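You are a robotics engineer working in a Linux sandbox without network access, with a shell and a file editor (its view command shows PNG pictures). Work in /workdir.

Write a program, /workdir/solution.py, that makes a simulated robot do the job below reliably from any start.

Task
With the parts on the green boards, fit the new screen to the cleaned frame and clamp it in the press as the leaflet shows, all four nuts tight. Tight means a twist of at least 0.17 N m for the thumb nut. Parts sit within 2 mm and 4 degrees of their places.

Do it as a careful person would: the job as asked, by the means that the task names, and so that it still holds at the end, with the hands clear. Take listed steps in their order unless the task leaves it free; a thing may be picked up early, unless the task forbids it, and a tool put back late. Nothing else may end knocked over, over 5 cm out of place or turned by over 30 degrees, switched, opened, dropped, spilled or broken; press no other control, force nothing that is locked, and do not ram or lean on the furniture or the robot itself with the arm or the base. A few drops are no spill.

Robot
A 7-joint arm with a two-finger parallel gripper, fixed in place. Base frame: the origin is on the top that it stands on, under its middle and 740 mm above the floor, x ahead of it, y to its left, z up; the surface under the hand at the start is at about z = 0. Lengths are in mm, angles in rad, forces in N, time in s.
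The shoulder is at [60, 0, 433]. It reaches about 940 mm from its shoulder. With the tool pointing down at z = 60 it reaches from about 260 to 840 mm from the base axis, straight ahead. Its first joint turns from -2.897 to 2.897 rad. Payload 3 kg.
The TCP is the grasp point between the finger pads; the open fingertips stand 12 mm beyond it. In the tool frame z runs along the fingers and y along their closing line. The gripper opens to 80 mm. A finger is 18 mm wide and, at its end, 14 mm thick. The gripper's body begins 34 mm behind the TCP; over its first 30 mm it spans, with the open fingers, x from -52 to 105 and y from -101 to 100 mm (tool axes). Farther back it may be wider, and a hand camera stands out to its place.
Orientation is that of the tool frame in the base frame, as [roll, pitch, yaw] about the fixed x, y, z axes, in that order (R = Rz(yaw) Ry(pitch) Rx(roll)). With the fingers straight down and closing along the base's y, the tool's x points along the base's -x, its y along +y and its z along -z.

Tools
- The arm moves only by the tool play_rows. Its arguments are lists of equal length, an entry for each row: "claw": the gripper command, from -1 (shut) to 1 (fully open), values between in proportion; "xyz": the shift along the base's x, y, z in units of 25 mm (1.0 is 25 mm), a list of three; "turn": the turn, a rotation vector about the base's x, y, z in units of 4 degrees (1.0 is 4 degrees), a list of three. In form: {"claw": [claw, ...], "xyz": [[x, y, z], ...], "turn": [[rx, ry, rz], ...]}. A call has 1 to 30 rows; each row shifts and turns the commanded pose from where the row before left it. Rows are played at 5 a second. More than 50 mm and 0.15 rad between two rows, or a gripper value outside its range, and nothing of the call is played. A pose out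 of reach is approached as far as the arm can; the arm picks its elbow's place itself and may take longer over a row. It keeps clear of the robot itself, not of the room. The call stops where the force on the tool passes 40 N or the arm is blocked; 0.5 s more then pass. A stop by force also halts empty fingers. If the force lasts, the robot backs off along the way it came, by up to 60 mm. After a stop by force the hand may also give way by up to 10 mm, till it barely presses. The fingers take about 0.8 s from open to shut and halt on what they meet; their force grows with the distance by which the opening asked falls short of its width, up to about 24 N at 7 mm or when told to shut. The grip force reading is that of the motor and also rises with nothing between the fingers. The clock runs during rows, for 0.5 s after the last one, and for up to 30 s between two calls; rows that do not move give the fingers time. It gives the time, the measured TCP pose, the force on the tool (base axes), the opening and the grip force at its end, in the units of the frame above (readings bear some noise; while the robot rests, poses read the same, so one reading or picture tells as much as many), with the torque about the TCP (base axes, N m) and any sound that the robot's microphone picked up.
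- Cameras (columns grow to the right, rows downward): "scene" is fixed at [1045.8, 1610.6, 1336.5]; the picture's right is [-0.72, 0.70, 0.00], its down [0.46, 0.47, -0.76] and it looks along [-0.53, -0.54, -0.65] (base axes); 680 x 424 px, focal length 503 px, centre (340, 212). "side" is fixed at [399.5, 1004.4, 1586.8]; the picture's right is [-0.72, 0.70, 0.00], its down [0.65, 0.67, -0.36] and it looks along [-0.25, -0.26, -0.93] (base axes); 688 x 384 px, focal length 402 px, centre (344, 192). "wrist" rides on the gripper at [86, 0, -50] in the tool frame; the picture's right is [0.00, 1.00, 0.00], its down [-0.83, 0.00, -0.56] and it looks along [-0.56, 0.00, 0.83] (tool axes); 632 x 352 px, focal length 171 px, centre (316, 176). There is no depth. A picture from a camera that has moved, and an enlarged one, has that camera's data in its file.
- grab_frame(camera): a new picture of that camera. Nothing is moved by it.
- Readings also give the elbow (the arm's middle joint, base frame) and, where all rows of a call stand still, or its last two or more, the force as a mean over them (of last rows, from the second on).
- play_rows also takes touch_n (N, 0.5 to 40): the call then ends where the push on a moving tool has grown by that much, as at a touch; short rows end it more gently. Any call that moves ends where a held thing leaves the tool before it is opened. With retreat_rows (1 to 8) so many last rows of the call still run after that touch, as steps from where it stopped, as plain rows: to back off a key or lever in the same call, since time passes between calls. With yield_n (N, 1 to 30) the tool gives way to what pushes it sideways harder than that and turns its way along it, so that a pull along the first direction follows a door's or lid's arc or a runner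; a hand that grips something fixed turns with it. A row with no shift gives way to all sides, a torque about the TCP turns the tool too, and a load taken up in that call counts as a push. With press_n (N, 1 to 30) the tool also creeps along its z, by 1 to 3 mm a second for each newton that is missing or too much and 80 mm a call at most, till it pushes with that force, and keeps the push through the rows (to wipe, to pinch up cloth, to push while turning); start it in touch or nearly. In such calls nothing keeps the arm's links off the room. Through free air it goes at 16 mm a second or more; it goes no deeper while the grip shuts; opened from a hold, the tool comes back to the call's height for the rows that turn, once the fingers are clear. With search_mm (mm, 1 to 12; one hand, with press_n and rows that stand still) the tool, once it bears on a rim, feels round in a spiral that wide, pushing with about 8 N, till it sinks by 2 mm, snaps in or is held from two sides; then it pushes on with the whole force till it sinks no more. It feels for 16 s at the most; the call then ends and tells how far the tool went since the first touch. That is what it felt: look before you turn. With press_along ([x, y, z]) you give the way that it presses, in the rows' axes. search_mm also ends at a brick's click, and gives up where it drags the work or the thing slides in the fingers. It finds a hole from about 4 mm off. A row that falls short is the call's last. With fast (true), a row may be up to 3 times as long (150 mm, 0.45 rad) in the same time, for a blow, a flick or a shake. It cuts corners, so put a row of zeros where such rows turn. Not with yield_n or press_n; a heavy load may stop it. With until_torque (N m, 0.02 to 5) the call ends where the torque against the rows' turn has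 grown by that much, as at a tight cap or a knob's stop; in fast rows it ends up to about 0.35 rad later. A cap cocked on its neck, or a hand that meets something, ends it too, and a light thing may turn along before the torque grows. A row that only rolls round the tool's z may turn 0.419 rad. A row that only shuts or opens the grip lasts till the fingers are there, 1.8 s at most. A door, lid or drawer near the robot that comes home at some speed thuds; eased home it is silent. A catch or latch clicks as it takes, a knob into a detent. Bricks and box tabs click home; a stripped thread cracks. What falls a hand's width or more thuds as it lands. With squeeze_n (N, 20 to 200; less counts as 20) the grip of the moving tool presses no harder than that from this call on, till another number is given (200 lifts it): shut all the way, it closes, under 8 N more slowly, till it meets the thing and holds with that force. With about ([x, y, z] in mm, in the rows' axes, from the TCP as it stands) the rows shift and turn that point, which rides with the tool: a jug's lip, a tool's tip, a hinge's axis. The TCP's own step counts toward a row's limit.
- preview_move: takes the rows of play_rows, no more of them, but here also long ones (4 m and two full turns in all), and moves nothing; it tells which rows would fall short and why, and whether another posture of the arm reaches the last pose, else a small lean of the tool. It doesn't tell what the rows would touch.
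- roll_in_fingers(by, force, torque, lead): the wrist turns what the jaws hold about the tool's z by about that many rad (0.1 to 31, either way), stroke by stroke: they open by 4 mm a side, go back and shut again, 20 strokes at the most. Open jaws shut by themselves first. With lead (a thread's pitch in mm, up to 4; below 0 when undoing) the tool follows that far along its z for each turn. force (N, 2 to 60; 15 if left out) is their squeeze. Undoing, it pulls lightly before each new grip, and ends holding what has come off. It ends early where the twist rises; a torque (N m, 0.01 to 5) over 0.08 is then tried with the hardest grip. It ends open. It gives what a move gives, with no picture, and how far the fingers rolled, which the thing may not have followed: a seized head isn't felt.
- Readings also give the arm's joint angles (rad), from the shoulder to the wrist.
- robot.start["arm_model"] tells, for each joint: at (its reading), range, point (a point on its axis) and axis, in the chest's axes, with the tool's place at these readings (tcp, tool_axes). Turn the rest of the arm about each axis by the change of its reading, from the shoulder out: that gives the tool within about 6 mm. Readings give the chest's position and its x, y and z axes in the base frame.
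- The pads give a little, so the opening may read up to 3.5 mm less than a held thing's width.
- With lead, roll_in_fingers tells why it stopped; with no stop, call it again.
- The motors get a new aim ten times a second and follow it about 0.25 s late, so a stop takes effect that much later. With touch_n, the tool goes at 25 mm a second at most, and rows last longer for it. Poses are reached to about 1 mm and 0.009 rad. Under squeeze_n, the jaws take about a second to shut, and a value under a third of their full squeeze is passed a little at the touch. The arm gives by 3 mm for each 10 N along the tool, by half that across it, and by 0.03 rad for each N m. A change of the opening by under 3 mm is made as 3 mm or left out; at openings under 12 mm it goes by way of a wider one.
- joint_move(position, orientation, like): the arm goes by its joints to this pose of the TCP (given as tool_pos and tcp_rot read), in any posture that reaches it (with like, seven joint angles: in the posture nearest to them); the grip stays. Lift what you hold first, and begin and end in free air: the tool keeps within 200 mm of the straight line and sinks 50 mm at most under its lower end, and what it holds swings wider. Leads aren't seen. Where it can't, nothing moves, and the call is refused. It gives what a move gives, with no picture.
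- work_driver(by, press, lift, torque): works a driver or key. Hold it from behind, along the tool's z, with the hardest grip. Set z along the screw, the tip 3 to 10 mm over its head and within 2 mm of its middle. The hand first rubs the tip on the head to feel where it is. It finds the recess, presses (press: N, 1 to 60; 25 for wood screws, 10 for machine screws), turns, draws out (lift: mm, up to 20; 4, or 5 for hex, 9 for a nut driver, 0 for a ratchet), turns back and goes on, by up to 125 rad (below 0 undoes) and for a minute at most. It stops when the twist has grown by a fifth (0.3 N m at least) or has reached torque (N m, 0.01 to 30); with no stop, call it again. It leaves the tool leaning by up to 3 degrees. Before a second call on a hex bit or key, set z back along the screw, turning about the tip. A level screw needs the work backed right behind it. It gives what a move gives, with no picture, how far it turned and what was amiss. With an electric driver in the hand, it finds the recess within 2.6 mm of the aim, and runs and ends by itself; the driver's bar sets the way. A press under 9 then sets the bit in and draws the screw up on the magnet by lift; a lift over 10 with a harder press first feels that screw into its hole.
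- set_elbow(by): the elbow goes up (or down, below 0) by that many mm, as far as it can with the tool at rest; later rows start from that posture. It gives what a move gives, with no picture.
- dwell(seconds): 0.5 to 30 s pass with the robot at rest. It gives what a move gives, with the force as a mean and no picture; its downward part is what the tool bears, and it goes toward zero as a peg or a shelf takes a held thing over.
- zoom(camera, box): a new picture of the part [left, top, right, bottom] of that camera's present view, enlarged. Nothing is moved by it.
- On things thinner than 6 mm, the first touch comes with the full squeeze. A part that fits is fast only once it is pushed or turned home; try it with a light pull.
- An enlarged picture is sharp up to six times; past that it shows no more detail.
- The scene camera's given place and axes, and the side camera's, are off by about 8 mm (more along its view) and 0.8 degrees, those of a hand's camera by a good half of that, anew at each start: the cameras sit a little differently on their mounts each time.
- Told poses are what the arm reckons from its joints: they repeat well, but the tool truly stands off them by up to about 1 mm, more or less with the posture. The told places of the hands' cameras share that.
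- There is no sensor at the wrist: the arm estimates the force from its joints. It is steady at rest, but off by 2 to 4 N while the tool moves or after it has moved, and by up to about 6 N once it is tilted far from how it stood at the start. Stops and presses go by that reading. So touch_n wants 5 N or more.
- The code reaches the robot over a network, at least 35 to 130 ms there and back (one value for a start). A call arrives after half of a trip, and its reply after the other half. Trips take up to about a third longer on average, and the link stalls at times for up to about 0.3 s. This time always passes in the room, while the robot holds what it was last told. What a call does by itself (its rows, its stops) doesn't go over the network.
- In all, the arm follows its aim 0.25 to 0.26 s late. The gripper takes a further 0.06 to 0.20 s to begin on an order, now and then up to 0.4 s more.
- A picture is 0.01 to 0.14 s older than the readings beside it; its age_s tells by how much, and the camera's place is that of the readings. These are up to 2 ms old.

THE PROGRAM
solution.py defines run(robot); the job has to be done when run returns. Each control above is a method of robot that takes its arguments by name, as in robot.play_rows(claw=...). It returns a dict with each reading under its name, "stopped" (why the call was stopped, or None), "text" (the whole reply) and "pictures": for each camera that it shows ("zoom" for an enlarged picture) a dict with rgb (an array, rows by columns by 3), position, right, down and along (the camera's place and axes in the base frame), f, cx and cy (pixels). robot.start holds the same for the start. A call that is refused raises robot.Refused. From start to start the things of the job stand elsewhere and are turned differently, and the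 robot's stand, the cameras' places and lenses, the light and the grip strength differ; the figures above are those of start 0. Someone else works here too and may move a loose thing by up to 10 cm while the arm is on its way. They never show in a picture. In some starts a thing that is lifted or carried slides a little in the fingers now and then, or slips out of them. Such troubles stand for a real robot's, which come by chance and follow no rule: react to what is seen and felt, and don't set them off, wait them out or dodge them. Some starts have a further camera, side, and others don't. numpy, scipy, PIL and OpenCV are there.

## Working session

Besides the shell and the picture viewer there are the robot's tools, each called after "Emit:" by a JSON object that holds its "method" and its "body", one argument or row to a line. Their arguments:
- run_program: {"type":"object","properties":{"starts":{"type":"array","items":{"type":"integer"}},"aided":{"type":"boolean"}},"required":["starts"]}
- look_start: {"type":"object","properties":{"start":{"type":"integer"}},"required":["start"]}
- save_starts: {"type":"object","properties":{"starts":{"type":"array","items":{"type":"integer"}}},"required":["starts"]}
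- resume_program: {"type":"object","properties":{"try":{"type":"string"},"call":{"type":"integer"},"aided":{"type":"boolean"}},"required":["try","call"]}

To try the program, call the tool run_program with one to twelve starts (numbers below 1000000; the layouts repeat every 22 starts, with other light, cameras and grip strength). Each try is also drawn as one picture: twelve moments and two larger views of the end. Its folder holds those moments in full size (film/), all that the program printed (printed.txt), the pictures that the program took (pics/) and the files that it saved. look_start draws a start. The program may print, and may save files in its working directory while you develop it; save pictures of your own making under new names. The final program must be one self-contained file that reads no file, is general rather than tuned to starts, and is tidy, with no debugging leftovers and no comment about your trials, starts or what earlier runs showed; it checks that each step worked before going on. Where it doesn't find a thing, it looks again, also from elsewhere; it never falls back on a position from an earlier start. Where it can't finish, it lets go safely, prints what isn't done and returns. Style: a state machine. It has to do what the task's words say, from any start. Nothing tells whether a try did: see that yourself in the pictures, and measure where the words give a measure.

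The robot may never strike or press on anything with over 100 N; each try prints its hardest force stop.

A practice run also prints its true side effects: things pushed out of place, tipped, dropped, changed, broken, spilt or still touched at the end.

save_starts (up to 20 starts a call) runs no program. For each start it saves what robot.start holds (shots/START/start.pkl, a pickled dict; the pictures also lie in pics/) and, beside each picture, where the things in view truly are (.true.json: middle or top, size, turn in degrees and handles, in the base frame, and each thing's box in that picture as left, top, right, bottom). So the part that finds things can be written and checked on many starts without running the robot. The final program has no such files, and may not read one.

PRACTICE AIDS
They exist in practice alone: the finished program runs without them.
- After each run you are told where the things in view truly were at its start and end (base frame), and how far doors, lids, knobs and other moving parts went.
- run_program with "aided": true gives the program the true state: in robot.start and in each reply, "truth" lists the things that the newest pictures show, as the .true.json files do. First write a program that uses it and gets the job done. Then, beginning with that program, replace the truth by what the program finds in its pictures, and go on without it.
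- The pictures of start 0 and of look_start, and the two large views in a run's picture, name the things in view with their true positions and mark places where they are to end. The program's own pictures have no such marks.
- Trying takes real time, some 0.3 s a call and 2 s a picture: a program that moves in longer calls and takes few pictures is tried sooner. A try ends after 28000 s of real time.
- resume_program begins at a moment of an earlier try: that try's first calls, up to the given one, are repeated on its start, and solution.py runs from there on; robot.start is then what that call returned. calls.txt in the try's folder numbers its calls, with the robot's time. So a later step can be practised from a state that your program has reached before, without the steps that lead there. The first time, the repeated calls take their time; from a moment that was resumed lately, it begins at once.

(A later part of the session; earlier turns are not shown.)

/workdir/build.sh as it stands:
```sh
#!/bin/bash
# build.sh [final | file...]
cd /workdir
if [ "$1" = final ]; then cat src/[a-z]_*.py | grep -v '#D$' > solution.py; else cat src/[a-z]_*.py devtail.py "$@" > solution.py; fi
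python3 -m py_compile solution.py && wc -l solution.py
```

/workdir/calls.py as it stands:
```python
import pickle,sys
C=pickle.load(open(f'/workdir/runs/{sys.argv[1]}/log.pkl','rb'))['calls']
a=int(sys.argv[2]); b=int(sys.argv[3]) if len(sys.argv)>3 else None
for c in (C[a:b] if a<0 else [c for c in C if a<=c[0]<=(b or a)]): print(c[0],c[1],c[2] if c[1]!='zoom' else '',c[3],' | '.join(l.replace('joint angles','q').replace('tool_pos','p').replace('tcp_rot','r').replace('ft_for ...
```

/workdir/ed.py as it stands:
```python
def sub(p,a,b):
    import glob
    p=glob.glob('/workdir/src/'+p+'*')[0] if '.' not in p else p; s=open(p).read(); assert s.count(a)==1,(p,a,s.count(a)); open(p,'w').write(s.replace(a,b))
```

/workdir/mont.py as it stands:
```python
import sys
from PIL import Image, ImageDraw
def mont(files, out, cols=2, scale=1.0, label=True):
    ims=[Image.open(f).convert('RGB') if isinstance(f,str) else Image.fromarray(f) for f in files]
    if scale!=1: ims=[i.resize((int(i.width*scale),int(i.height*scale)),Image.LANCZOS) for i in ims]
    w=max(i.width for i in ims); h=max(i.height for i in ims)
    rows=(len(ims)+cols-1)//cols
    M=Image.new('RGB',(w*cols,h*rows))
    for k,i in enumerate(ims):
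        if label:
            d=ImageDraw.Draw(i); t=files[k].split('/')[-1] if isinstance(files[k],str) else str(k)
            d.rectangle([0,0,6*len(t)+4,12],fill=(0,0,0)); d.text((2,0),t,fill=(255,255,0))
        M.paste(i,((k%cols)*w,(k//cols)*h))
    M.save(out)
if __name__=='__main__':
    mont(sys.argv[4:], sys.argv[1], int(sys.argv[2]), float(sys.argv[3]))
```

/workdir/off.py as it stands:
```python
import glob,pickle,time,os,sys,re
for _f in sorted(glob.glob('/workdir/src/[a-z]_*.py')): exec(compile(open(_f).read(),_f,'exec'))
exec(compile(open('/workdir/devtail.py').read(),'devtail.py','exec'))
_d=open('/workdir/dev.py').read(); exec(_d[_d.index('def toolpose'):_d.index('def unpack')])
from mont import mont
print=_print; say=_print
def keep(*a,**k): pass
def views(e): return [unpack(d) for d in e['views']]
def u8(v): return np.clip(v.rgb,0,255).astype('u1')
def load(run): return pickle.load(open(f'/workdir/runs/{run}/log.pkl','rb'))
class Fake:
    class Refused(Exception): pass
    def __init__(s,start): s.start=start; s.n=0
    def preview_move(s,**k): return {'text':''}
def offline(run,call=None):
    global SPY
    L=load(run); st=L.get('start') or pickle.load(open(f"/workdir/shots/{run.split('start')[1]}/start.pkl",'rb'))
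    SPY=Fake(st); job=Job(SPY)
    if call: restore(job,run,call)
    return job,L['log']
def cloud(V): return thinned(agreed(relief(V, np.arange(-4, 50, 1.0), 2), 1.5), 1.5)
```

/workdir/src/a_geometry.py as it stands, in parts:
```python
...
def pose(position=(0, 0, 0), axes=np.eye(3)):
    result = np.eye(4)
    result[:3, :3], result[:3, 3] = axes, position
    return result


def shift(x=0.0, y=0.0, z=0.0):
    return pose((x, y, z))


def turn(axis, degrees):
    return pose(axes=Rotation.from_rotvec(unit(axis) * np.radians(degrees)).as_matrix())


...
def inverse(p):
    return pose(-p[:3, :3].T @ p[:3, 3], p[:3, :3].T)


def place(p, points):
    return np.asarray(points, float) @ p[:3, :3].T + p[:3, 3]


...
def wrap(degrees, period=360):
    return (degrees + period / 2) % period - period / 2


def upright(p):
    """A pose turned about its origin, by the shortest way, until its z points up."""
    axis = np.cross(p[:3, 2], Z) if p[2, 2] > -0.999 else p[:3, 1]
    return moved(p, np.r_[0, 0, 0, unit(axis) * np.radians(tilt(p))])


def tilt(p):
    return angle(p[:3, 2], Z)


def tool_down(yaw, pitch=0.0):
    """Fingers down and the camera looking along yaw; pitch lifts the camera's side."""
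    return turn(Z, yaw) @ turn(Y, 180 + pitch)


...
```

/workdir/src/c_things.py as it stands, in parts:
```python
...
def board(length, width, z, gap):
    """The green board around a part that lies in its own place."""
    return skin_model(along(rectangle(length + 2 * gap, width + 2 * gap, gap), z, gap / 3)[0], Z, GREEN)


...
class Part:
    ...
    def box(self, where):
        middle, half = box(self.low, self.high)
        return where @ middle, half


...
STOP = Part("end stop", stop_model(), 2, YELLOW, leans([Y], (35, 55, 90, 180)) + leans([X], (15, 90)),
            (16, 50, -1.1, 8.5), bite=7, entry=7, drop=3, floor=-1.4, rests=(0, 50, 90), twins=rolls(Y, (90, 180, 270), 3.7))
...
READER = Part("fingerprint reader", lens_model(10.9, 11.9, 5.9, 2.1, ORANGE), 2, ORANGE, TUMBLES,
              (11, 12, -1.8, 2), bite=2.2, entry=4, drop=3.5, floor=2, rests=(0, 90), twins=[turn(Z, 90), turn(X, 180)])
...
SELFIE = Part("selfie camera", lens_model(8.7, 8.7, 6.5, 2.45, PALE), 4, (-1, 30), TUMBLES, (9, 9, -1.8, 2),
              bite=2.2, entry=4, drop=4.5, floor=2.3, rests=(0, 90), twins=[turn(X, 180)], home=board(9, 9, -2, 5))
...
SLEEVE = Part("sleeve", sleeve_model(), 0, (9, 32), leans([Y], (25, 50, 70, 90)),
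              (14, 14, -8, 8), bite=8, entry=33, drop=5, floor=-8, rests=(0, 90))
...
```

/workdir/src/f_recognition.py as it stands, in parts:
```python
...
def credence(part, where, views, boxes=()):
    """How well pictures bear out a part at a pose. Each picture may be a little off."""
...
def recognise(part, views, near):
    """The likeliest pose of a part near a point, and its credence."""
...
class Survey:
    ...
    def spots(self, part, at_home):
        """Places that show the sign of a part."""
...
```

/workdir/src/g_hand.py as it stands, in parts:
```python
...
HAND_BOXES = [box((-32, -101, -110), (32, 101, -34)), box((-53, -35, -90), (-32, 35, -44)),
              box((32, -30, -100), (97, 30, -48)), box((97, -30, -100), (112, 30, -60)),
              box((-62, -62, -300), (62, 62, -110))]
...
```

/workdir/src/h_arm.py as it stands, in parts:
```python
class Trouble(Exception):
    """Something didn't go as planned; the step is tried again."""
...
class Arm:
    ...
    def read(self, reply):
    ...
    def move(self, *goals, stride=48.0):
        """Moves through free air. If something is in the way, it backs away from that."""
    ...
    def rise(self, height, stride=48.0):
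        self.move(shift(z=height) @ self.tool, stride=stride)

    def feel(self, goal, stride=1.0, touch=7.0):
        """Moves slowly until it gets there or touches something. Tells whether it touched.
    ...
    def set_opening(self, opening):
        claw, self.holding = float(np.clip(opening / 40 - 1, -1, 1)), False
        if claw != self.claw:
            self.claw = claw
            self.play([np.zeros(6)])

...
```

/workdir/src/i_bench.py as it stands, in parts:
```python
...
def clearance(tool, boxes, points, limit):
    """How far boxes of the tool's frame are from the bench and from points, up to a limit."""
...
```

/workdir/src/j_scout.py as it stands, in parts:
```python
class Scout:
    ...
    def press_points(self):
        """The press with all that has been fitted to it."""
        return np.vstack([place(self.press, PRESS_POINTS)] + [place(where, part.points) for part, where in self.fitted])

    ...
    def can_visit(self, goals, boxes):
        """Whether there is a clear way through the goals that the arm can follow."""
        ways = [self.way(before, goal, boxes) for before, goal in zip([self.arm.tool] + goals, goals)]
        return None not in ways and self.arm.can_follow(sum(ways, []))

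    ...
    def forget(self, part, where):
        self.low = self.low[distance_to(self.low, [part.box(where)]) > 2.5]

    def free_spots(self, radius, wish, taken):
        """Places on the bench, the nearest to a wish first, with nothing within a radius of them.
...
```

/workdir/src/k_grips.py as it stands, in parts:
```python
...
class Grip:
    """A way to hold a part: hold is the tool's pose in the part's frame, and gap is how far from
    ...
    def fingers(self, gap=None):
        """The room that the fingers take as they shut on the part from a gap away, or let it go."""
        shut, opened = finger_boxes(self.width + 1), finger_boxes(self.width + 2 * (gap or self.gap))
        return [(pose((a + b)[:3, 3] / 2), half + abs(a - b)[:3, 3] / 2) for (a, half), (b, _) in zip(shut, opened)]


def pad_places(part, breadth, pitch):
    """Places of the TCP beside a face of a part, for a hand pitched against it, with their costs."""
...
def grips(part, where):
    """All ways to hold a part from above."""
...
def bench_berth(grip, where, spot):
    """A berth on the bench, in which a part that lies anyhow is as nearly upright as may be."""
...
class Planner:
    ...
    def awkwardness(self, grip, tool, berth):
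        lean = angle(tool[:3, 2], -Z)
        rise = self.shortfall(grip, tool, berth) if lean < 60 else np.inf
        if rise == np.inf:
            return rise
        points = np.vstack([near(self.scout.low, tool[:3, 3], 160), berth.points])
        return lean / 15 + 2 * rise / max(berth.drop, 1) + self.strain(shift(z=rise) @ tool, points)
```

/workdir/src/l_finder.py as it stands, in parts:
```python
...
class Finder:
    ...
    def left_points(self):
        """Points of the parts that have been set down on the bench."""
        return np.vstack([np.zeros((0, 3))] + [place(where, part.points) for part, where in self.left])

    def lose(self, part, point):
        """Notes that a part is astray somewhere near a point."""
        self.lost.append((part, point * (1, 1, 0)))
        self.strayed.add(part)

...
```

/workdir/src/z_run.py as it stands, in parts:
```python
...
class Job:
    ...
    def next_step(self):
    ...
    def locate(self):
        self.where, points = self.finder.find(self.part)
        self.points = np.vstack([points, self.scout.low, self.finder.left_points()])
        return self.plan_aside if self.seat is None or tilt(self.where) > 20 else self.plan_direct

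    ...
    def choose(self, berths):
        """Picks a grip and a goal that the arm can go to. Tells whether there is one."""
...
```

Emit:
{"method": "run_program", "body": {
  "starts": [5,2,12,17],
  "aided": true
}}

```text
start 5: the program ran to its end; ended at 790 s after 599 calls; force stops 0; side effects: none; picture: runs/025_start5/film.png
truly, at the start (base frame, mm): cleaned phone frame middle [628.0, 414.0, 17.0], turned -147.0 degrees; earpiece middle [258.0, 57.0, 15.0], turned -135.0 degrees; replacement screen middle [670.0, 348.0, 14.0], turned -147.0 degrees; pressure pad middle [429.0, -40.0, 17.0], turned -45.0 degrees; press plate middle [707.0, 312.0, 30.0], turned -172.0 degrees; end stop middle [364.0, 153.0, 9.0], turned 46.0 degrees; end stop middle [400.0, -107.0, 14.0], turned 50.0 degrees; stop sleeve middle [303.0, -36.0, 13.0], turned -152.0 degrees; stop sleeve middle [361.0, -54.0, 13.0], turned 92.0 degrees; stop sleeve middle [504.0, 40.0, 8.0], turned 105.0 degrees; thumb nut middle [214.0, 284.0, 8.0], turned 83.0 degrees; thumb nut middle [201.0, -17.0, 13.0], turned 42.0 degrees; thumb nut middle [348.0, 255.0, 8.0], turned 90.0 degrees; thumb nut middle [281.0, 199.0, 8.0], turned -43.0 degrees
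truly, at the end (base frame, mm): cleaned phone frame middle [494.0, 148.0, 16.0], turned -135.0 degrees; selfie camera middle [293.0, 93.0, 15.0], turned -135.0 degrees; earpiece middle [547.0, 178.0, 17.0], turned -135.0 degrees; fingerprint reader middle [463.0, 117.0, 17.0], turned 45.0 degrees; replacement screen middle [670.0, 348.0, 14.0], turned -147.0 degrees; pressure pad middle [429.0, -40.0, 17.0], turned -45.0 degrees; press plate middle [429.0, 420.0, 16.0], turned -180.0 degrees; end stop middle [549.0, 203.0, 14.0], turned 44.0 degrees; end stop middle [440.0, 94.0, 14.0], turned -135.0 degrees; stop sleeve middle [592.0, 59.0, 8.0], turned 108.0 degrees; stop sleeve middle [303.0, -36.0, 13.0], turned -151.0 degrees; stop sleeve middle [361.0, -54.0, 13.0], turned 92.0 degrees; stop sleeve middle [504.0, 40.0, 8.0], turned 105.0 degrees; thumb nut middle [201.0, -17.0, 13.0], turned 42.0 degrees; thumb nut middle [348.0, 255.0, 8.0], turned 90.0 degrees; thumb nut middle [281.0, 199.0, 8.0], turned -43.0 degrees
354 Trouble: the fingers didn't get down beside the selfie camera
385 Trouble: the fingers didn't shut on the selfie camera
415 Trouble: the fingers didn't shut on the selfie camera
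444 Trouble: the fingers didn't shut on the selfie camera
475 Trouble: the fingers didn't shut on the selfie camera
504 Trouble: the fingers didn't shut on the selfie camera
538 Trouble: the fingers didn't shut on the selfie camera
568 Trouble: the fingers didn't shut on the selfie camera
597 Trouble: the fingers didn't shut on the selfie camera
599 Not done: selfie camera, screen, pad, sleeve, sleeve, sleeve, sleeve, plate, thumb nut, thumb nut, thumb nut, thumb nut
calls 599 cpu 215 t 790.2

start 2: the program ran to its end; ended at 261 s after 223 calls; force stops 2, the hardest at 40 N; side effects: none; picture: runs/025_start2/film.png
truly, at the start (base frame, mm): cleaned phone frame middle [215.0, 680.0, 17.0], turned -93.0 degrees; selfie camera middle [190.0, 216.0, 15.0], turned -90.0 degrees; earpiece middle [190.0, 166.0, 15.0], turned -90.0 degrees; fingerprint reader middle [331.0, 22.0, 7.0], turned 2.0 degrees; replacement screen middle [293.0, 676.0, 15.0], turned -93.0 degrees; pressure pad middle [380.0, 220.0, 17.0], turned 0.0 degrees; press plate middle [347.0, 728.0, 30.0], turned -53.0 degrees; end stop middle [374.0, 429.0, 9.0], turned 52.0 degrees; end stop middle [312.0, 127.0, 14.0], turned 79.0 degrees; stop sleeve middle [199.0, 310.0, 8.0], turned 19.0 degrees; stop sleeve middle [207.0, 79.0, 13.0], turned 64.0 degrees; stop sleeve middle [403.0, 362.0, 8.0], turned -135.0 degrees; stop sleeve middle [418.0, 316.0, 8.0], turned -116.0 degrees; thumb nut middle [405.0, 541.0, 8.0], turned -21.0 degrees; thumb nut middle [521.0, 126.0, 8.0], turned -90.0 degrees; thumb nut middle [182.0, 366.0, 8.0], turned 55.0 degrees
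truly, at the end (base frame, mm): cleaned phone frame middle [215.0, 680.0, 17.0], turned -93.0 degrees; replacement screen middle [293.0, 676.0, 14.0], turned -93.0 degrees; pressure pad middle [380.0, 220.0, 17.0], turned 0.0 degrees; press plate middle [60.0, 600.0, 16.0], turned -42.0 degrees; end stop middle [295.0, 329.0, 14.0], turned 90.0 degrees; end stop middle [419.0, 443.0, 9.0], turned 90.0 degrees; stop sleeve middle [403.0, 362.0, 8.0], turned -135.0 degrees; stop sleeve middle [418.0, 316.0, 8.0], turned -116.0 degrees; thumb nut middle [405.0, 541.0, 8.0], turned -21.0 degrees; thumb nut middle [521.0, 126.0, 8.0], turned -90.0 degrees; thumb nut middle [182.0, 366.0, 8.0], turned 55.0 degrees; thumb nut middle [114.0, 419.0, 8.0], turned 139.0 degrees; leaflet middle [579.0, 425.0, 133.0], turned -90.0 degrees; narrow green parts board middle [315.0, 675.0, 7.0], turned -93.0 degrees; wide green parts board middle [308.0, 167.0, 7.0], turned -90.0 degrees
133 Trouble: the part has left the fingers
179 Trouble: a move was stopped in row 2: the force on the tool passed its limit at 40 N (the readings are from after the stop); the commanded pose is now the measured one
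214 Trouble: a move was stopped in row 2: the force on the tool passed its limit at 40 N (the readings are from after the stop); the commanded pose is now the measured one
223 Not done: end stop, end stop, frame, fingerprint reader, earpiece, selfie camera, screen, pad, sleeve, sleeve, sleeve, sleeve, plate, thumb nut, thumb nut, thumb nut, thumb nut
calls 223 cpu 40 t 260.7

start 12: the program ran to its end; ended at 268 s after 197 calls; force stops 0; side effects: none; picture: runs/025_start12/film.png
truly, at the start (base frame, mm): cleaned phone frame middle [684.0, 544.0, 17.0], turned -144.0 degrees; selfie camera middle [364.0, 234.0, 15.0], turned -135.0 degrees; fingerprint reader middle [433.0, 81.0, 7.0], turned -124.0 degrees; replacement screen middle [730.0, 481.0, 14.0], turned -144.0 degrees; pressure pad middle [500.0, 101.0, 17.0], turned -45.0 degrees; press plate middle [782.0, 454.0, 30.0], turned -29.0 degrees; end stop middle [438.0, 196.0, 14.0], turned 46.0 degrees; end stop middle [568.0, -23.0, 9.0], turned 166.0 degrees; stop sleeve middle [475.0, 369.0, 8.0], turned -140.0 degrees; stop sleeve middle [599.0, 135.0, 8.0], turned 79.0 degrees; stop sleeve middle [410.0, 301.0, 8.0], turned -56.0 degrees; thumb nut middle [390.0, 418.0, 8.0], turned -73.0 degrees; thumb nut middle [532.0, 401.0, 8.0], turned -97.0 degrees; thumb nut middle [621.0, 176.0, 8.0], turned -59.0 degrees; thumb nut middle [343.0, 87.0, 13.0], turned 91.0 degrees; wide green parts board middle [412.0, 115.0, 7.0], turned -135.0 degrees
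truly, at the end (base frame, mm): cleaned phone frame middle [684.0, 544.0, 17.0], turned -144.0 degrees; replacement screen middle [730.0, 481.0, 14.0], turned -144.0 degrees; pressure pad middle [500.0, 101.0, 17.0], turned -45.0 degrees; press plate middle [468.0, 527.0, 16.0], turned -45.0 degrees; end stop middle [512.0, 236.0, 14.0], turned 45.0 degrees; end stop middle [528.0, -26.0, 9.0], turned 165.0 degrees; stop sleeve middle [599.0, 135.0, 8.0], turned 79.0 degrees; thumb nut middle [390.0, 418.0, 8.0], turned -73.0 degrees; thumb nut middle [532.0, 401.0, 8.0], turned -97.0 degrees; thumb nut middle [621.0, 176.0, 8.0], turned -59.0 degrees; thumb nut middle [343.0, 87.0, 13.0], turned 91.0 degrees; wide green parts board middle [412.0, 115.0, 7.0], turned -135.0 degrees; board cover plate middle [316.0, -23.0, 14.0], turned -135.0 degrees; dock cover plate middle [282.0, -71.0, 14.0], turned -135.0 degrees; small blue parts board middle [279.0, -18.0, 7.0], turned -135.0 degrees; green main board middle [272.0, 32.0, 15.0], turned -135.0 degrees
165 Trouble: there is no clear way
169 Trouble: a move fell short
173 Trouble: a move fell short
177 Trouble: a move fell short
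181 Trouble: a move fell short
184 Trouble: a move fell short
187 Trouble: a move fell short
191 Trouble: a move fell short
195 Trouble: a move fell short
197 Not done: end stop, frame, fingerprint reader, earpiece, selfie camera, screen, pad, sleeve, sleeve, sleeve, sleeve, plate, thumb nut, thumb nut, thumb nut, thumb nut
calls 197 cpu 244 t 268.0

start 17: the program ran to its end; ended at 741 s after 497 calls; force stops 0; side effects: none; picture: runs/025_start17/film.png
truly, at the start (base frame, mm): cleaned phone frame middle [130.0, 732.0, 17.0], turned -79.0 degrees; replacement screen middle [206.0, 748.0, 14.0], turned -79.0 degrees; pressure pad middle [391.0, 321.0, 17.0], turned 0.0 degrees; press plate middle [291.0, 803.0, 29.0], turned 112.0 degrees; end stop middle [259.0, 250.0, 14.0], turned 33.0 degrees; end stop middle [445.0, 209.0, 14.0], turned -174.0 degrees; stop sleeve middle [137.0, 524.0, 8.0], turned 129.0 degrees; stop sleeve middle [81.0, 364.0, 8.0], turned 134.0 degrees; thumb nut middle [126.0, 297.0, 8.0], turned -46.0 degrees; thumb nut middle [144.0, 441.0, 8.0], turned -23.0 degrees; thumb nut middle [423.0, 540.0, 8.0], turned -56.0 degrees; thumb nut middle [400.0, 446.0, 8.0], turned -136.0 degrees
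truly, at the end (base frame, mm): cleaned phone frame middle [295.0, 506.0, 16.0], turned -90.0 degrees; fingerprint reader middle [361.0, 560.0, 2.0], turned 48.0 degrees; replacement screen middle [206.0, 748.0, 14.0], turned -79.0 degrees; pressure pad middle [391.0, 321.0, 17.0], turned 0.0 degrees; press plate middle [17.0, 563.0, 16.0], turned -136.0 degrees; end stop middle [295.0, 429.0, 14.0], turned 90.0 degrees; end stop middle [295.0, 582.0, 14.0], turned -90.0 degrees; stop sleeve middle [428.0, 595.0, 8.0], turned -151.0 degrees; stop sleeve middle [402.0, 490.0, 8.0], turned 142.0 degrees; thumb nut middle [144.0, 441.0, 8.0], turned -23.0 degrees; thumb nut middle [423.0, 540.0, 8.0], turned -56.0 degrees; thumb nut middle [400.0, 446.0, 8.0], turned -136.0 degrees; narrow green parts board middle [228.0, 752.0, 7.0], turned -79.0 degrees; leaflet middle [579.0, 525.0, 133.0], turned -90.0 degrees; wide green parts board middle [318.0, 269.0, 7.0], turned -90.0 degrees
249 Trouble: there is no way to take hold of the fingerprint reader
340 Trouble: there is no way to take hold of the fingerprint reader
366 Trouble: there is no way to take hold of the fingerprint reader
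386 Trouble: there is no way to take hold of the fingerprint reader
408 Trouble: there is no way to take hold of the fingerprint reader
428 Trouble: there is no way to take hold of the fingerprint reader
441 Trouble: there is no way to take hold of the fingerprint reader
466 Trouble: there is no way to take hold of the fingerprint reader
495 Trouble: there is no way to take hold of the fingerprint reader
497 Not done: fingerprint reader, earpiece, selfie camera, screen, pad, sleeve, sleeve, sleeve, sleeve, plate, thumb nut, thumb nut, thumb nut, thumb nut
calls 497 cpu 376 t 740.6
```

```bash
cd /workdir; S(){ awk -v a=$2 -v b=$3 '$1>=a && $1<=b' runs/$1/said.txt | cut -c1-170; }; S 025_start5 335 386; echo; S 025_start2 104 223; python3 calls.py 025_start2 133 | cut -c200-; echo; S 025_start12 150 169; echo; S 025_start17 235 275
```

```text
 338 L24  examine selfie camera [303.6 -36.4  17.5] -> [303.3 -35.9  17.9] tilt 0 belief 0.39 
 346 L25  examine selfie camera [303.3 -35.9  17.9] -> [303.6 -36.2  18.7] tilt 0 belief 0.43 
 346 L26  plan selfie camera cost 9.9 w 9 gap 4 [ 0.0  4.0 11.8] lean 0 0
 352 L26    pre [-0.8  0.3 -0.1] belief 0.37 
 354 L27    at [-0.6 -0.4 -1.3] [0.6 0.9 1.1]
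 354 L27  >> Trouble: the fingers didn't get down beside the selfie camera
 354 L27    in state pick
 365 L27  examine selfie camera [303.6 -36.2  18.7] -> [303.3 -36.1  18.3] tilt 0 belief 0.39 
 373 L28  examine selfie camera [303.3 -36.1  18.3] -> [303.5 -35.9  18.1] tilt 0 belief 0.43 
 373 L29  plan selfie camera cost 11.0 w 9 gap 4 [-1.6  0.0 11.7] lean 8 8
 378 L29    pre [ 0.1 -0.3 -0.1] belief 0.36 
 384 L30    at [ 0.6 -0.5 -0.2] [1.1 0.2 0.0]
 385 L30    shut 12.6 [0.9 0.3 0.0]
 385 L30  >> Trouble: the fingers didn't shut on the selfie camera
 385 L30    in state pick

 109 L4   examine end stop [374.1 429.3   8.5] -> [373.7 428.7   8.4] tilt 0 belief 0.87 T[0.3,0.3,0.6] t0 y0
 109 L5   plan end stop cost 8.0 w 16 gap 4 [-0.0 -0.0 13.5] lean 0 0
 114 L5     pre [0.4 0.1 0.0] belief 0.80 T[0.3,0.3,0.6] t0 y0
 120 L6     at [ 0.6  0.8 -0.4] [-0.8  0.6  0.2]
 121 L6     shut 14.9 [-0.2  0.6  1.4]
 126 L6     hand [-0.3  0.0 -0.4  0.0 -0.1  0.3] belief 0.73 loose [-0.6 -0.2 -0.2] T[0.2,0.1,0.9] t1 y0
 132 L7     above [ 0.1 -0.0  8.5  0.2 -0.4 -0.2] least 0.0
 133 L7   >> Trouble: the part has left the fingers
 133 L7     in state insert
 154 L8   around [294.9 327.4   0.0] 9
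 154 L8   leads end stop [1.31, 1.3, 0.38, 0.36, 0.36, 0.35, 0.35]
 162 L8   examine end stop [312.1 126.7  10.7] -> [311.4 126.7  14.1] tilt 0 belief 0.86 T[,0.6,,0.3,-0.1] t0 y0
 162 L9   plan end stop cost 8.0 w 16 gap 4 [ 0.0  0.0 13.5] lean 0 0
 168 L9     pre [-0.0  0.4  0.1] belief 0.79 T[,0.6,,0.3,-0.1] t0 y0
 173 L10    at [-0.5 -0.1 -0.2] [ 0.5  1.8 -1.1]
 174 L10    shut 14.9 [ 0.3  1.7 -0.9]
 178 L10    STOP play_rows stopped in row 2: the force on the tool passed its limit at 40 N (the readings are from after the stop); the commanded pose is now the measured
 179 L10  >> Trouble: a move was stopped in row 2: the force on the tool passed its limit at 40 N (the readings are from after the stop); the commanded pose is now the me
 179 L10    in state insert
 185 L10    down 1.5 [-0.1 -0.2  0.8]
 196 L10  examine end stop [419.1 442.3   7.6] -> [419.4 444.1   8.7] tilt 0 belief 0.81 T[,0.6,-0.1,,0.3] t0 y0
 196 L11  plan end stop cost 0.0 w 16 gap 4 [ 0.0  0.0 13.5] lean 0 0
 202 L11    pre [-0.7 -0.2  0.1] belief 0.77 T[,0.6,-0.1,,0.3] t0 y0
 208 L12    at [ 0.3  0.3 -0.5] [-0.6  1.7 -0.1]
 209 L12    shut 14.8 [-0.4  1.5 -0.1]
 213 L12    STOP play_rows stopped in row 2: the force on the tool passed its limit at 40 N (the readings are from after the stop); the commanded pose is now the measured
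 214 L12  >> Trouble: a move was stopped in row 2: the force on the tool passed its limit at 40 N (the readings are from after the stop); the commanded pose is now the me
 214 L12    in state insert
 219 L12    down 1.3 [ 1.2 -0.1  2.2]
 223 L12  >> Not done: end stop, end stop, frame, fingerprint reader, earpiece, selfie camera, screen, pad, sleeve, sleeve, sleeve, sleeve, plate, thumb nut, thumb nut, t
, -1.293] | stopped in row 5: the held thing left the tool; the commanded pose is now the measured one

 154 L8   examine end stop [569.0 -23.4   8.5] -> [568.0 -23.5   8.3] tilt 0 belief 0.71 T[-0.0,,0.5,,0.7] t0 y0
 154 L9   plan end stop cost 9.6 w 50 gap 4 [-6.2  0.0 16.5] lean 26 26
 159 L9     pre [ 0.4  0.1 -0.0] belief 0.30 T[-0.0,,0.5,,0.7] t0 y0
 163 L10    at [ 0.4 -0.1 -0.4] [-1.2  1.9  2.5]
 164 L10    shut 48.6 [-1.2  1.3  1.7]
 165 L10  >> Trouble: there is no clear way
 165 L10    in state insert
 169 L10  >> Trouble: a move fell short
 169 L10    in state set_aside

 242 L15  check frame [ 0.2  0.2  1.0  0.1  0.4 -0.2] belief 0.79 T[,0.6,,0.4,-0.8] t0 y179
 242 L16  STEP 3 fingerprint reader 
 242 L16  leads fingerprint reader [0.91, 0.31, 0.3, 0.27, 0.23, 0.23, 0.21]
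 249 L16  examine fingerprint reader [361.2 562.1   1.9] -> [360.5 560.6   2.2] tilt 0 belief 0.60 T[,0.5,-0.6,-0.2] t0 y0
 249 L17  >> Trouble: there is no way to take hold of the fingerprint reader
 249 L17    in state plan_aside
 249 L17  leads fingerprint reader [0.31, 0.3, 0.27, 0.23, 0.23, 0.21, 0.2]
 256 L17  examine fingerprint reader [137.9 690.4  18.4] -> [127.8 681.3  16.3] tilt 93 belief 0.11 
 256 L18  leads fingerprint reader [0.27, 0.23, 0.23, 0.21, 0.2, 0.2, 0.19]
 263 L18  examine fingerprint reader [133.1 793.9  20.7] -> [133.5 782.1  12.9] tilt 169 belief 0.08 
```

```bash
cd /workdir && python3 calls.py 025_start2 132 134 | cut -c1-260; python3 calls.py 025_start12 164 171 | cut -c1-480; grep -h "examine" runs/025_start5/said.txt | cut -c1-140 | head -8
```

```text
132 play_rows {} 1 t: 150.0 | p: [294.8, 327.5, 35.2] | r: [-3.136, 0.002, 0.0] | F: [0.7, 2.0, -0.3] | opening: 14.9 | finger_force: 42.3 | q: [0.684, 0.691, 0.059, 2.433, -1.114, 0.037, -1.297]
133 play_rows {'touch_n': 6.0} 14 t: 151.6 | p: [294.9, 327.4, 34.1] | r: [-3.136, 0.001, 0.0] | F: [0.3, 1.4, 0.4] | opening: 0.0 | finger_force: 33.4 | q: [0.688, 0.695, 0.056, 2.431, -1.117, 0.035, -1.293] | stopped in row 5: the held thing left the tool; t
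134 play_rows {} 1 t: 153.0 | p: [294.9, 327.4, 34.2] | r: [-3.136, 0.001, 0.0] | F: [0.9, 1.7, -0.3] | mean force: [0.7, 1.72, -0.06] | opening: 7.9 | finger_force: 0.1 | q: [0.688, 0.695, 0.056, 2.431, -1.117, 0.035, -1.293]
164 play_rows {} 1 t: 222.4 | p: [561.6, -21.8, 25.0] | r: [3.139, 0.447, 2.889] | F: [-1.2, 1.3, 1.7] | mean force: [-1.11, 1.39, 1.88] | opening: 48.6 | finger_force: 38.9 | q: [0.031, 0.902, 0.012, 2.353, 0.248, -0.559, 0.051]
165 play_rows {} 3 t: 223.5 | p: [561.3, -21.8, 50.0] | r: [3.139, 0.447, 2.889] | F: [0.7, 1.1, 0.4] | opening: 48.6 | finger_force: 38.7 | q: [0.04, 0.82, 0.007, 2.405, 0.258, -0.529, 0.045]
166 play_rows {} 3 t: 225.1 | p: [562.0, -22.0, 69.8] | r: [3.139, 0.447, 2.889] | F: [0.7, 2.0, -0.8] | opening: 48.6 | finger_force: 38.8 | q: [0.047, 0.756, 0.0, 2.442, 0.267, -0.501, 0.038]
167 play_rows {} 2 t: 226.4 | p: [561.4, -22.4, 148.3] | r: [3.139, 0.447, 2.887] | F: [1.0, 1.5, 0.4] | opening: 48.6 | finger_force: 39.2 | q: [0.117, 0.494, -0.054, 2.56, 0.323, -0.356, -0.002]
168 play_rows {} 9 t: 228.8 | p: [520.7, -23.8, 148.4] | r: [3.138, 0.457, 2.892] | F: [0.9, 1.5, 0.4] | opening: 48.6 | finger_force: 39.0 | q: [0.026, 0.461, 0.038, 2.681, 0.335, -0.461, -0.028]
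169 play_rows {} 4 t: 230.2 | p: [521.8, -23.2, 81.7] | r: [-3.136, 0.45, 2.893] | F: [0.4, 0.6, 2.1] | opening: 48.6 | finger_force: 38.8 | q: [0.29, 0.721, -0.284, 2.583, -0.052, -0.567, 0.412] | out of reach, approached as far as the arm can: row 3 (row 3: joint 6 at its end (1 is at the shoulder); short by 21.0 mm and 0.0 rad)
170 play_rows {} 3 t: 231.4 | p: [521.5, -23.8, 101.8] | r: [-3.136, 0.45, 2.892] | F: [0.9, 1.6, -0.2] | opening: 48.6 | finger_force: 38.5 | q: [0.298, 0.648, -0.3, 2.621, -0.052, -0.532, 0.398]
171 play_rows {} 9 t: 234.0 | p: [520.5, -23.4, 88.8] | r: [-3.14, 0.454, 2.892] | F: [0.5, 0.5, 1.2] | opening: 48.6 | finger_force: 38.6 | q: [0.305, 0.7, -0.309, 2.601, -0.077, -0.567, 0.435]
  69 L1   examine plate [707.1 312.0  24.2] -> [706.9 312.6  29.7] tilt 0 belief 0.66 T[,0.1,-0.6,,0.3] t1 y0
 120 L4   examine end stop [ 400.1 -108.9   13.0] -> [ 400.4 -107.5   14.8] tilt 3 belief 0.80 T[-0.4,,0.5,-0.8] t3 y0
 164 L8   examine end stop [364.6 152.5   8.5] -> [363.8 153.3   9.2] tilt 0 belief 0.79 T[,0.2,-0.3,-0.2] t0 y0
 210 L12  examine frame [627.1 414.0  16.9] -> [627.9 414.2  18.1] tilt 0 belief 0.75 T[,0.1,-0.2,-1.1] t0 y-179
 257 L16  examine fingerprint reader [390.6 197.4   2.0] -> [390.5 197.8   2.4] tilt 0 belief 0.50 T[,0.5,,0.2,-0.4] t0 y-1
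 298 L20  examine earpiece [258.8  56.0  12.5] -> [258.2  57.3  15.7] tilt 0 belief 0.72 T[-0.2,-0.3,-0.7] t0 y0
 338 L24  examine selfie camera [303.6 -36.4  17.5] -> [303.3 -35.9  17.9] tilt 0 belief 0.39 
 346 L25  examine selfie camera [303.3 -35.9  17.9] -> [303.6 -36.2  18.7] tilt 0 belief 0.43 
```

```bash
cd /workdir && python3 - <<'EOF'
from ed import sub
# survey points are coarse: keep those of the part itself out of the planner
sub('z_',"        self.points = np.vstack([points, self.scout.low, self.finder.left_points()])\n","""        self.scout.forget(self.part, self.where)
        self.points = np.vstack([points, self.scout.low, self.finder.left_points()])
        self.finder.left.append((self.part, self.where))
""")
sub('z_',"        self.finder.left.append((part, self.where))\n        self.scout.travel","        self.scout.travel")
sub('z_',"        self.scout.forget(part, self.where)\n","")
sub('j_',"[part.box(where)]) > 2.5]","[part.box(where)]) > 9]")
sub('j_',"room = min(clearance(p, boxes, self.tall, margin) for p in (start, goal))","room = min(clearance(p, boxes, self.tall, margin) for p in (start, goal)) - 3")
sub('j_','''        if stations[-2][2, 3] > goal[2, 3] + 1:
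            arm.move(goal, stride=30)
''','''        if not load:
            if stations[-2][2, 3] > goal[2, 3] + 1:
                arm.move(goal, stride=30)
        elif arm.feel(goal, 5, 8):
            raise Trouble("something is in the way")
''')
sub('z_',"if self.scout.can_visit(tools, HAND_BOXES):","if self.scout.can_visit(tools, HAND_BOXES + self.grip.fingers() + self.grip.load()):")
sub('z_','''        if isinstance(trouble, Dropped):
            self.finder.lose(self.part, self.arm.tool[:3, 3])
        if self.tries > self.TRIES:
            return self.give_up
''','''        if self.tries > self.TRIES:
            return self.give_up
        if isinstance(trouble, Dropped):
            return self.after_drop
''')
sub('z_','''    def back_off(self):''','''    def after_drop(self):
        """Looks for a part that has slipped out, first in its seat if it was over that."""
        below = self.arm.tool @ inverse(self.grip.hold)
        self.arm.rise(20, 10)
        self.arm.set_opening(40)
        if self.direct and np.hypot(*(below - self.goal)[:2, 3]) < 25:
            return self.check
        self.finder.lose(self.part, below[:3, 3])
        return self.locate

    def back_off(self):''')
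sub('z_','''        spots = self.free_spots(self.arm.tool[:3, 3])
        if not spots:
            return self.give_up
        held = self.arm.tool @ inverse(self.grip.hold)
        lying = pose(axes=(upright(held) if tilt(held) < 30 else held)[:3, :3])
        self.goal = shift(*spots[0][:2], -place(lying, self.part.points)[:, 2].min()) @ lying
        return self.set_aside
''','''        self.direct = False
        for spot in self.free_spots(self.arm.tool[:3, 3]):
            berth = bench_berth(self.grip, self.where, spot)
            cost, self.goal = min(((cost + self.planner.awkwardness(self.grip, goal @ self.grip.hold, berth), goal)
                                   for cost, goal in berth.poses), key=lambda option: option[0])
            if cost < np.inf:
                return self.set_aside
        return self.give_up
''')
sub('l_','''        if part.home is None:
            return False
''','''        if part.home is None:
            return False
        if part is SELFIE and recognise(SLEEVE, views, where[:3, 3] - 5 * Z)[1] > credence(part, where, views):
            return True
''')
sub('l_','''is fitted already, or a look-alike that lies on a blue board."""''','''is fitted already, or is a look-alike: a sleeve, or a part on a blue board."""''')
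sub('l_','''            result += [(score, where) for score, where in survey.hunches(part)
''','''            result += [(score + survey.bias(where), where) for score, where in survey.hunches(part)
''')
sub('f_','''    def hunches(self''','''    def bias(self, where):
        """What is astray is likelier to be near where it was lost."""
        return 0.3 * self.astray * np.exp(-np.hypot(*(where[:2, 3] - self.cells.mean((0, 1))[:2])) / 100)

    def hunches(self''')
# rough grips
sub('k_','''def crowding(''','''def rough_grips(part, where):
    """Ways to seize a small level part askew, so that it turns as the fingers shut."""
    found = []
    if part.folds and not part.large and tilt(where) < 12:
        for yaw in (yaw for yaw in range(0, 360, 15) if 0 < abs(wrap(yaw, 90)) < (20 if part is STOP else 50)):
            width = np.ptp(place(turn(Z, -yaw), part.points)[:, 1])
            for (position, cost), pitch in ((p, pitch) for pitch in (0, 16, -16) for p in pad_places(part, min(part.body[:2]), pitch)):
                cost += 4 + abs(wrap(yaw, 90)) / 20 + abs(pitch) / 25
                found.append(Grip(part, tool_down(yaw, pitch) @ shift(*position), width, 2, cost))
    return found


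def crowding(''')
sub('k_',"def choose(self, part, where, points, berths, barred=()):","def choose(self, options, where, points, berths, barred=()):")
sub('k_','''        """The best grip on a part amid points, and the pose in which to set it down; None if there
        is none. berths gives the berth for a grip. Tool poses like the barred ones are avoided."""
''','''        """The best of some grips on a part amid points, and the pose in which to set it down; None if
        there is none. berths gives the berth for a grip. Tool poses like the barred ones are avoided."""
        if not options:
            return None
        part = options[0].part
''')
sub('k_',"sorted(grips(part, where), key","sorted(options, key")
sub('z_',"    def choose(self, berths):","    def choose(self, options, berths):")
sub('z_',"self.planner.choose(self.part, self.where,","self.planner.choose(options, self.where,")
sub('z_',"self.choose(lambda grip: berth)","self.choose(grips(self.part, self.where), lambda grip: berth)")
sub('z_',"""        for spot in self.free_spots(self.where[:3, 3]):
            if self.choose(lambda""","""        options = grips(self.part, self.where) + rough_grips(self.part, self.where)
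        for spot in self.free_spots(self.where[:3, 3]):
            if self.choose(options, lambda""")
sub('m_',"if not -4.5 < arm.opening - grip.width < 1.5 or arm.opening < 4:","if not max(min(*grip.part.body[:2], grip.width) - 4.5, 4) < arm.opening < grip.width + 1.5:")
EOF
cat > t.py <<'EOF'
exec(open('off.py').read())
for run,call,k,part in (('025_start17',249,16,READER),('025_start12',154,8,STOP)):
    job,L=offline(run,call); sc=job.scout; job.arm.can_follow=lambda s:True; job.arm.tool=views(L[k])[-1].tool
    job.next_step(); e=L[k]; job.finder.find=lambda p:(e['where'],cloud(views(e))); print(place(inverse(sc.press),e['where'][:3,3]))
    t=time.time(); s=job.locate()
    while s.__name__!='pick': s=s()
    print(job.direct,time.time()-t)
EOF
sed -i 's/^def keep/def snapshot(j): pass\ndef keep/' off.py; python3 t.py && ./build.sh
```

```text
STEP 3 fingerprint reader 
[ 54.9 -66.2 -10.2]
plan fingerprint reader cost 11.8 w 15.87350647362943 gap 2 [ 1.2 -1.2 13.3] lean 16 16
  spot [ 34.1  97.2 -12.5] tilt 0
False 3.51865553855896
STEP 1 end stop 
[-220.3 -222.9   -3.9]
plan end stop cost 8.4 w 50 gap 4 [-6.2  0.0 16.5] lean 26 26
True 6.142910480499268
2070 solution.py
```

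```bash
cd /workdir && python3 - <<'EOF'
from ed import sub
sub('k_','''    the fingers would land, the points that they must keep clear of, and how far the part may drop."""

    def __init__(self, poses, floor, points, drop):
        self.poses, self.floor, self.drop = poses, floor, drop
''','''    the fingers would land, the points that they must keep clear of, how far the part may drop, and
    how far the hand may lean."""

    def __init__(self, poses, floor, points, drop, lean):
        self.poses, self.floor, self.drop, self.lean = poses, floor, drop, lean
''')
sub('k_',"np.zeros((0, 3)), 0.5)","np.zeros((0, 3)), 0.5, 60)")
sub('k_',"if lean < 60 else","if lean < berth.lean else")
sub('z_',"self.scout.press_points(), self.part.drop)","self.scout.press_points(), self.part.drop, 18)")
EOF
./build.sh; cat > S <<'EOF'
#!/bin/bash
awk -v a=${2:-0} -v b=${3:-99999} '$1>=a && $1<=b' /workdir/runs/$1/said.txt | grep -E "${4:-.}" | cut -c1-${W:-160}
EOF
chmod +x S
```

```text
2071 solution.py
```

Emit:
{"method": "run_program", "body": {
  "starts": [5,2,17],
  "aided": true
}}

```text
start 5: the program ran to its end; ended at 2012 s after 1028 calls; force stops 0; side effects: none; picture: runs/026_start5/film.png
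truly, at the start (base frame, mm): cleaned phone frame middle [628.0, 414.0, 17.0], turned -147.0 degrees; earpiece middle [258.0, 57.0, 15.0], turned -135.0 degrees; replacement screen middle [670.0, 348.0, 14.0], turned -147.0 degrees; pressure pad middle [429.0, -40.0, 17.0], turned -45.0 degrees; press plate middle [707.0, 312.0, 30.0], turned -172.0 degrees; end stop middle [364.0, 153.0, 9.0], turned 46.0 degrees; end stop middle [400.0, -107.0, 14.0], turned 50.0 degrees; stop sleeve middle [303.0, -36.0, 13.0], turned -152.0 degrees; stop sleeve middle [361.0, -54.0, 13.0], turned 92.0 degrees; stop sleeve middle [504.0, 40.0, 8.0], turned 105.0 degrees; thumb nut middle [214.0, 284.0, 8.0], turned 83.0 degrees; thumb nut middle [201.0, -17.0, 13.0], turned 42.0 degrees; thumb nut middle [348.0, 255.0, 8.0], turned 90.0 degrees; thumb nut middle [281.0, 199.0, 8.0], turned -43.0 degrees
truly, at the end (base frame, mm): cleaned phone frame middle [495.0, 149.0, 16.0], turned -135.0 degrees; replacement screen middle [495.0, 149.0, 20.0], turned -135.0 degrees; pressure pad middle [495.0, 148.0, 24.0], turned 45.0 degrees; press plate middle [495.0, 149.0, 43.0], turned 45.0 degrees; end stop middle [549.0, 203.0, 14.0], turned 45.0 degrees; end stop middle [441.0, 94.0, 14.0], turned 45.0 degrees; thumb nut middle [561.0, 156.0, 43.0], turned -168.0 degrees; thumb nut middle [429.0, 141.0, 43.0], turned 174.0 degrees; thumb nut middle [487.0, 83.0, 43.0], turned 115.0 degrees; thumb nut middle [503.0, 214.0, 43.0], turned -7.0 degrees; leaflet middle [710.0, -38.0, 133.0], turned -135.0 degrees; narrow green parts board middle [682.0, 330.0, 7.0], turned -147.0 degrees; wide green parts board middle [342.0, -26.0, 7.0], turned -135.0 degrees
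527 Trouble: the fingers didn't shut on the screen
1028 The screen is fitted and clamped.
calls 1028 cpu 664 t 2012.4

start 2: the program ran to its end; ended at 559 s after 431 calls; force stops 0; side effects: none; picture: runs/026_start2/film.png
truly, at the start (base frame, mm): cleaned phone frame middle [215.0, 680.0, 17.0], turned -93.0 degrees; selfie camera middle [190.0, 216.0, 15.0], turned -90.0 degrees; earpiece middle [190.0, 166.0, 15.0], turned -90.0 degrees; fingerprint reader middle [331.0, 22.0, 7.0], turned 2.0 degrees; replacement screen middle [293.0, 676.0, 15.0], turned -93.0 degrees; pressure pad middle [380.0, 220.0, 17.0], turned 0.0 degrees; press plate middle [347.0, 728.0, 30.0], turned -53.0 degrees; end stop middle [374.0, 429.0, 9.0], turned 52.0 degrees; end stop middle [312.0, 127.0, 14.0], turned 79.0 degrees; stop sleeve middle [199.0, 310.0, 8.0], turned 19.0 degrees; stop sleeve middle [207.0, 79.0, 13.0], turned 64.0 degrees; stop sleeve middle [403.0, 362.0, 8.0], turned -135.0 degrees; stop sleeve middle [418.0, 316.0, 8.0], turned -116.0 degrees; thumb nut middle [405.0, 541.0, 8.0], turned -21.0 degrees; thumb nut middle [521.0, 126.0, 8.0], turned -90.0 degrees; thumb nut middle [182.0, 366.0, 8.0], turned 55.0 degrees
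truly, at the end (base frame, mm): cleaned phone frame middle [295.0, 405.0, 16.0], turned -90.0 degrees; earpiece middle [190.0, 166.0, 15.0], turned -90.0 degrees; fingerprint reader middle [419.0, 440.0, 2.0], turned 0.0 degrees; replacement screen middle [293.0, 676.0, 14.0], turned -93.0 degrees; pressure pad middle [380.0, 220.0, 17.0], turned 0.0 degrees; press plate middle [47.0, 620.0, 16.0], turned -1.0 degrees; end stop middle [295.0, 328.0, 14.0], turned 90.0 degrees; end stop middle [295.0, 482.0, 14.0], turned 90.0 degrees; stop sleeve middle [199.0, 310.0, 8.0], turned 19.0 degrees; stop sleeve middle [207.0, 79.0, 13.0], turned 64.0 degrees; stop sleeve middle [403.0, 362.0, 8.0], turned -135.0 degrees; stop sleeve middle [418.0, 316.0, 8.0], turned -116.0 degrees; thumb nut middle [405.0, 541.0, 8.0], turned -21.0 degrees; thumb nut middle [521.0, 126.0, 8.0], turned -90.0 degrees; thumb nut middle [182.0, 366.0, 8.0], turned 55.0 degrees; thumb nut middle [114.0, 419.0, 8.0], turned 139.0 degrees
259 Trouble: the part has left the fingers
270 Trouble: the fingerprint reader isn't seated
319 Trouble: there is no way to take hold of the fingerprint reader
333 Trouble: there is no way to take hold of the fingerprint reader
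408 Trouble: there is no way to take hold of the fingerprint reader
415 Trouble: there is no way to take hold of the fingerprint reader
422 Trouble: there is no way to take hold of the fingerprint reader
429 Trouble: there is no way to take hold of the fingerprint reader
431 Not done: fingerprint reader, earpiece, selfie camera, screen, pad, sleeve, sleeve, sleeve, sleeve, plate, thumb nut, thumb nut, thumb nut, thumb nut
calls 431 cpu 166 t 558.9

start 17: the program ran to its end; ended at 509 s after 367 calls; force stops 0; side effects: none; picture: runs/026_start17/film.png
truly, at the start (base frame, mm): cleaned phone frame middle [130.0, 732.0, 17.0], turned -79.0 degrees; replacement screen middle [206.0, 748.0, 14.0], turned -79.0 degrees; pressure pad middle [391.0, 321.0, 17.0], turned 0.0 degrees; press plate middle [291.0, 803.0, 29.0], turned 112.0 degrees; end stop middle [259.0, 250.0, 14.0], turned 33.0 degrees; end stop middle [445.0, 209.0, 14.0], turned -174.0 degrees; stop sleeve middle [137.0, 524.0, 8.0], turned 129.0 degrees; stop sleeve middle [81.0, 364.0, 8.0], turned 134.0 degrees; thumb nut middle [126.0, 297.0, 8.0], turned -46.0 degrees; thumb nut middle [144.0, 441.0, 8.0], turned -23.0 degrees; thumb nut middle [423.0, 540.0, 8.0], turned -56.0 degrees; thumb nut middle [400.0, 446.0, 8.0], turned -136.0 degrees
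truly, at the end (base frame, mm): cleaned phone frame middle [295.0, 505.0, 16.0], turned -90.0 degrees; selfie camera middle [201.0, 320.0, 15.0], turned -90.0 degrees; fingerprint reader middle [358.0, 560.0, 2.0], turned 39.0 degrees; replacement screen middle [206.0, 748.0, 14.0], turned -79.0 degrees; pressure pad middle [391.0, 321.0, 17.0], turned 0.0 degrees; press plate middle [23.0, 567.0, 16.0], turned -136.0 degrees; end stop middle [295.0, 428.0, 14.0], turned 90.0 degrees; end stop middle [295.0, 582.0, 14.0], turned -90.0 degrees; stop sleeve middle [428.0, 595.0, 8.0], turned -151.0 degrees; stop sleeve middle [137.0, 524.0, 8.0], turned 129.0 degrees; stop sleeve middle [81.0, 364.0, 8.0], turned 134.0 degrees; stop sleeve middle [402.0, 490.0, 8.0], turned 142.0 degrees; thumb nut middle [126.0, 297.0, 8.0], turned -46.0 degrees; thumb nut middle [144.0, 441.0, 8.0], turned -23.0 degrees; thumb nut middle [423.0, 540.0, 8.0], turned -56.0 degrees; thumb nut middle [400.0, 446.0, 8.0], turned -136.0 degrees
253 Trouble: the fingers didn't shut on the fingerprint reader
283 Trouble: the fingers didn't shut on the fingerprint reader
305 Trouble: the fingers didn't shut on the fingerprint reader
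315 Trouble: there is no way to take hold of the fingerprint reader
322 Trouble: there is no way to take hold of the fingerprint reader
329 Trouble: there is no way to take hold of the fingerprint reader
336 Trouble: there is no way to take hold of the fingerprint reader
351 Trouble: there is no way to take hold of the fingerprint reader
365 Trouble: there is no way to take hold of the fingerprint reader
367 Not done: fingerprint reader, earpiece, selfie camera, screen, pad, sleeve, sleeve, sleeve, sleeve, plate, thumb nut, thumb nut, thumb nut, thumb nut
calls 367 cpu 285 t 508.8
```

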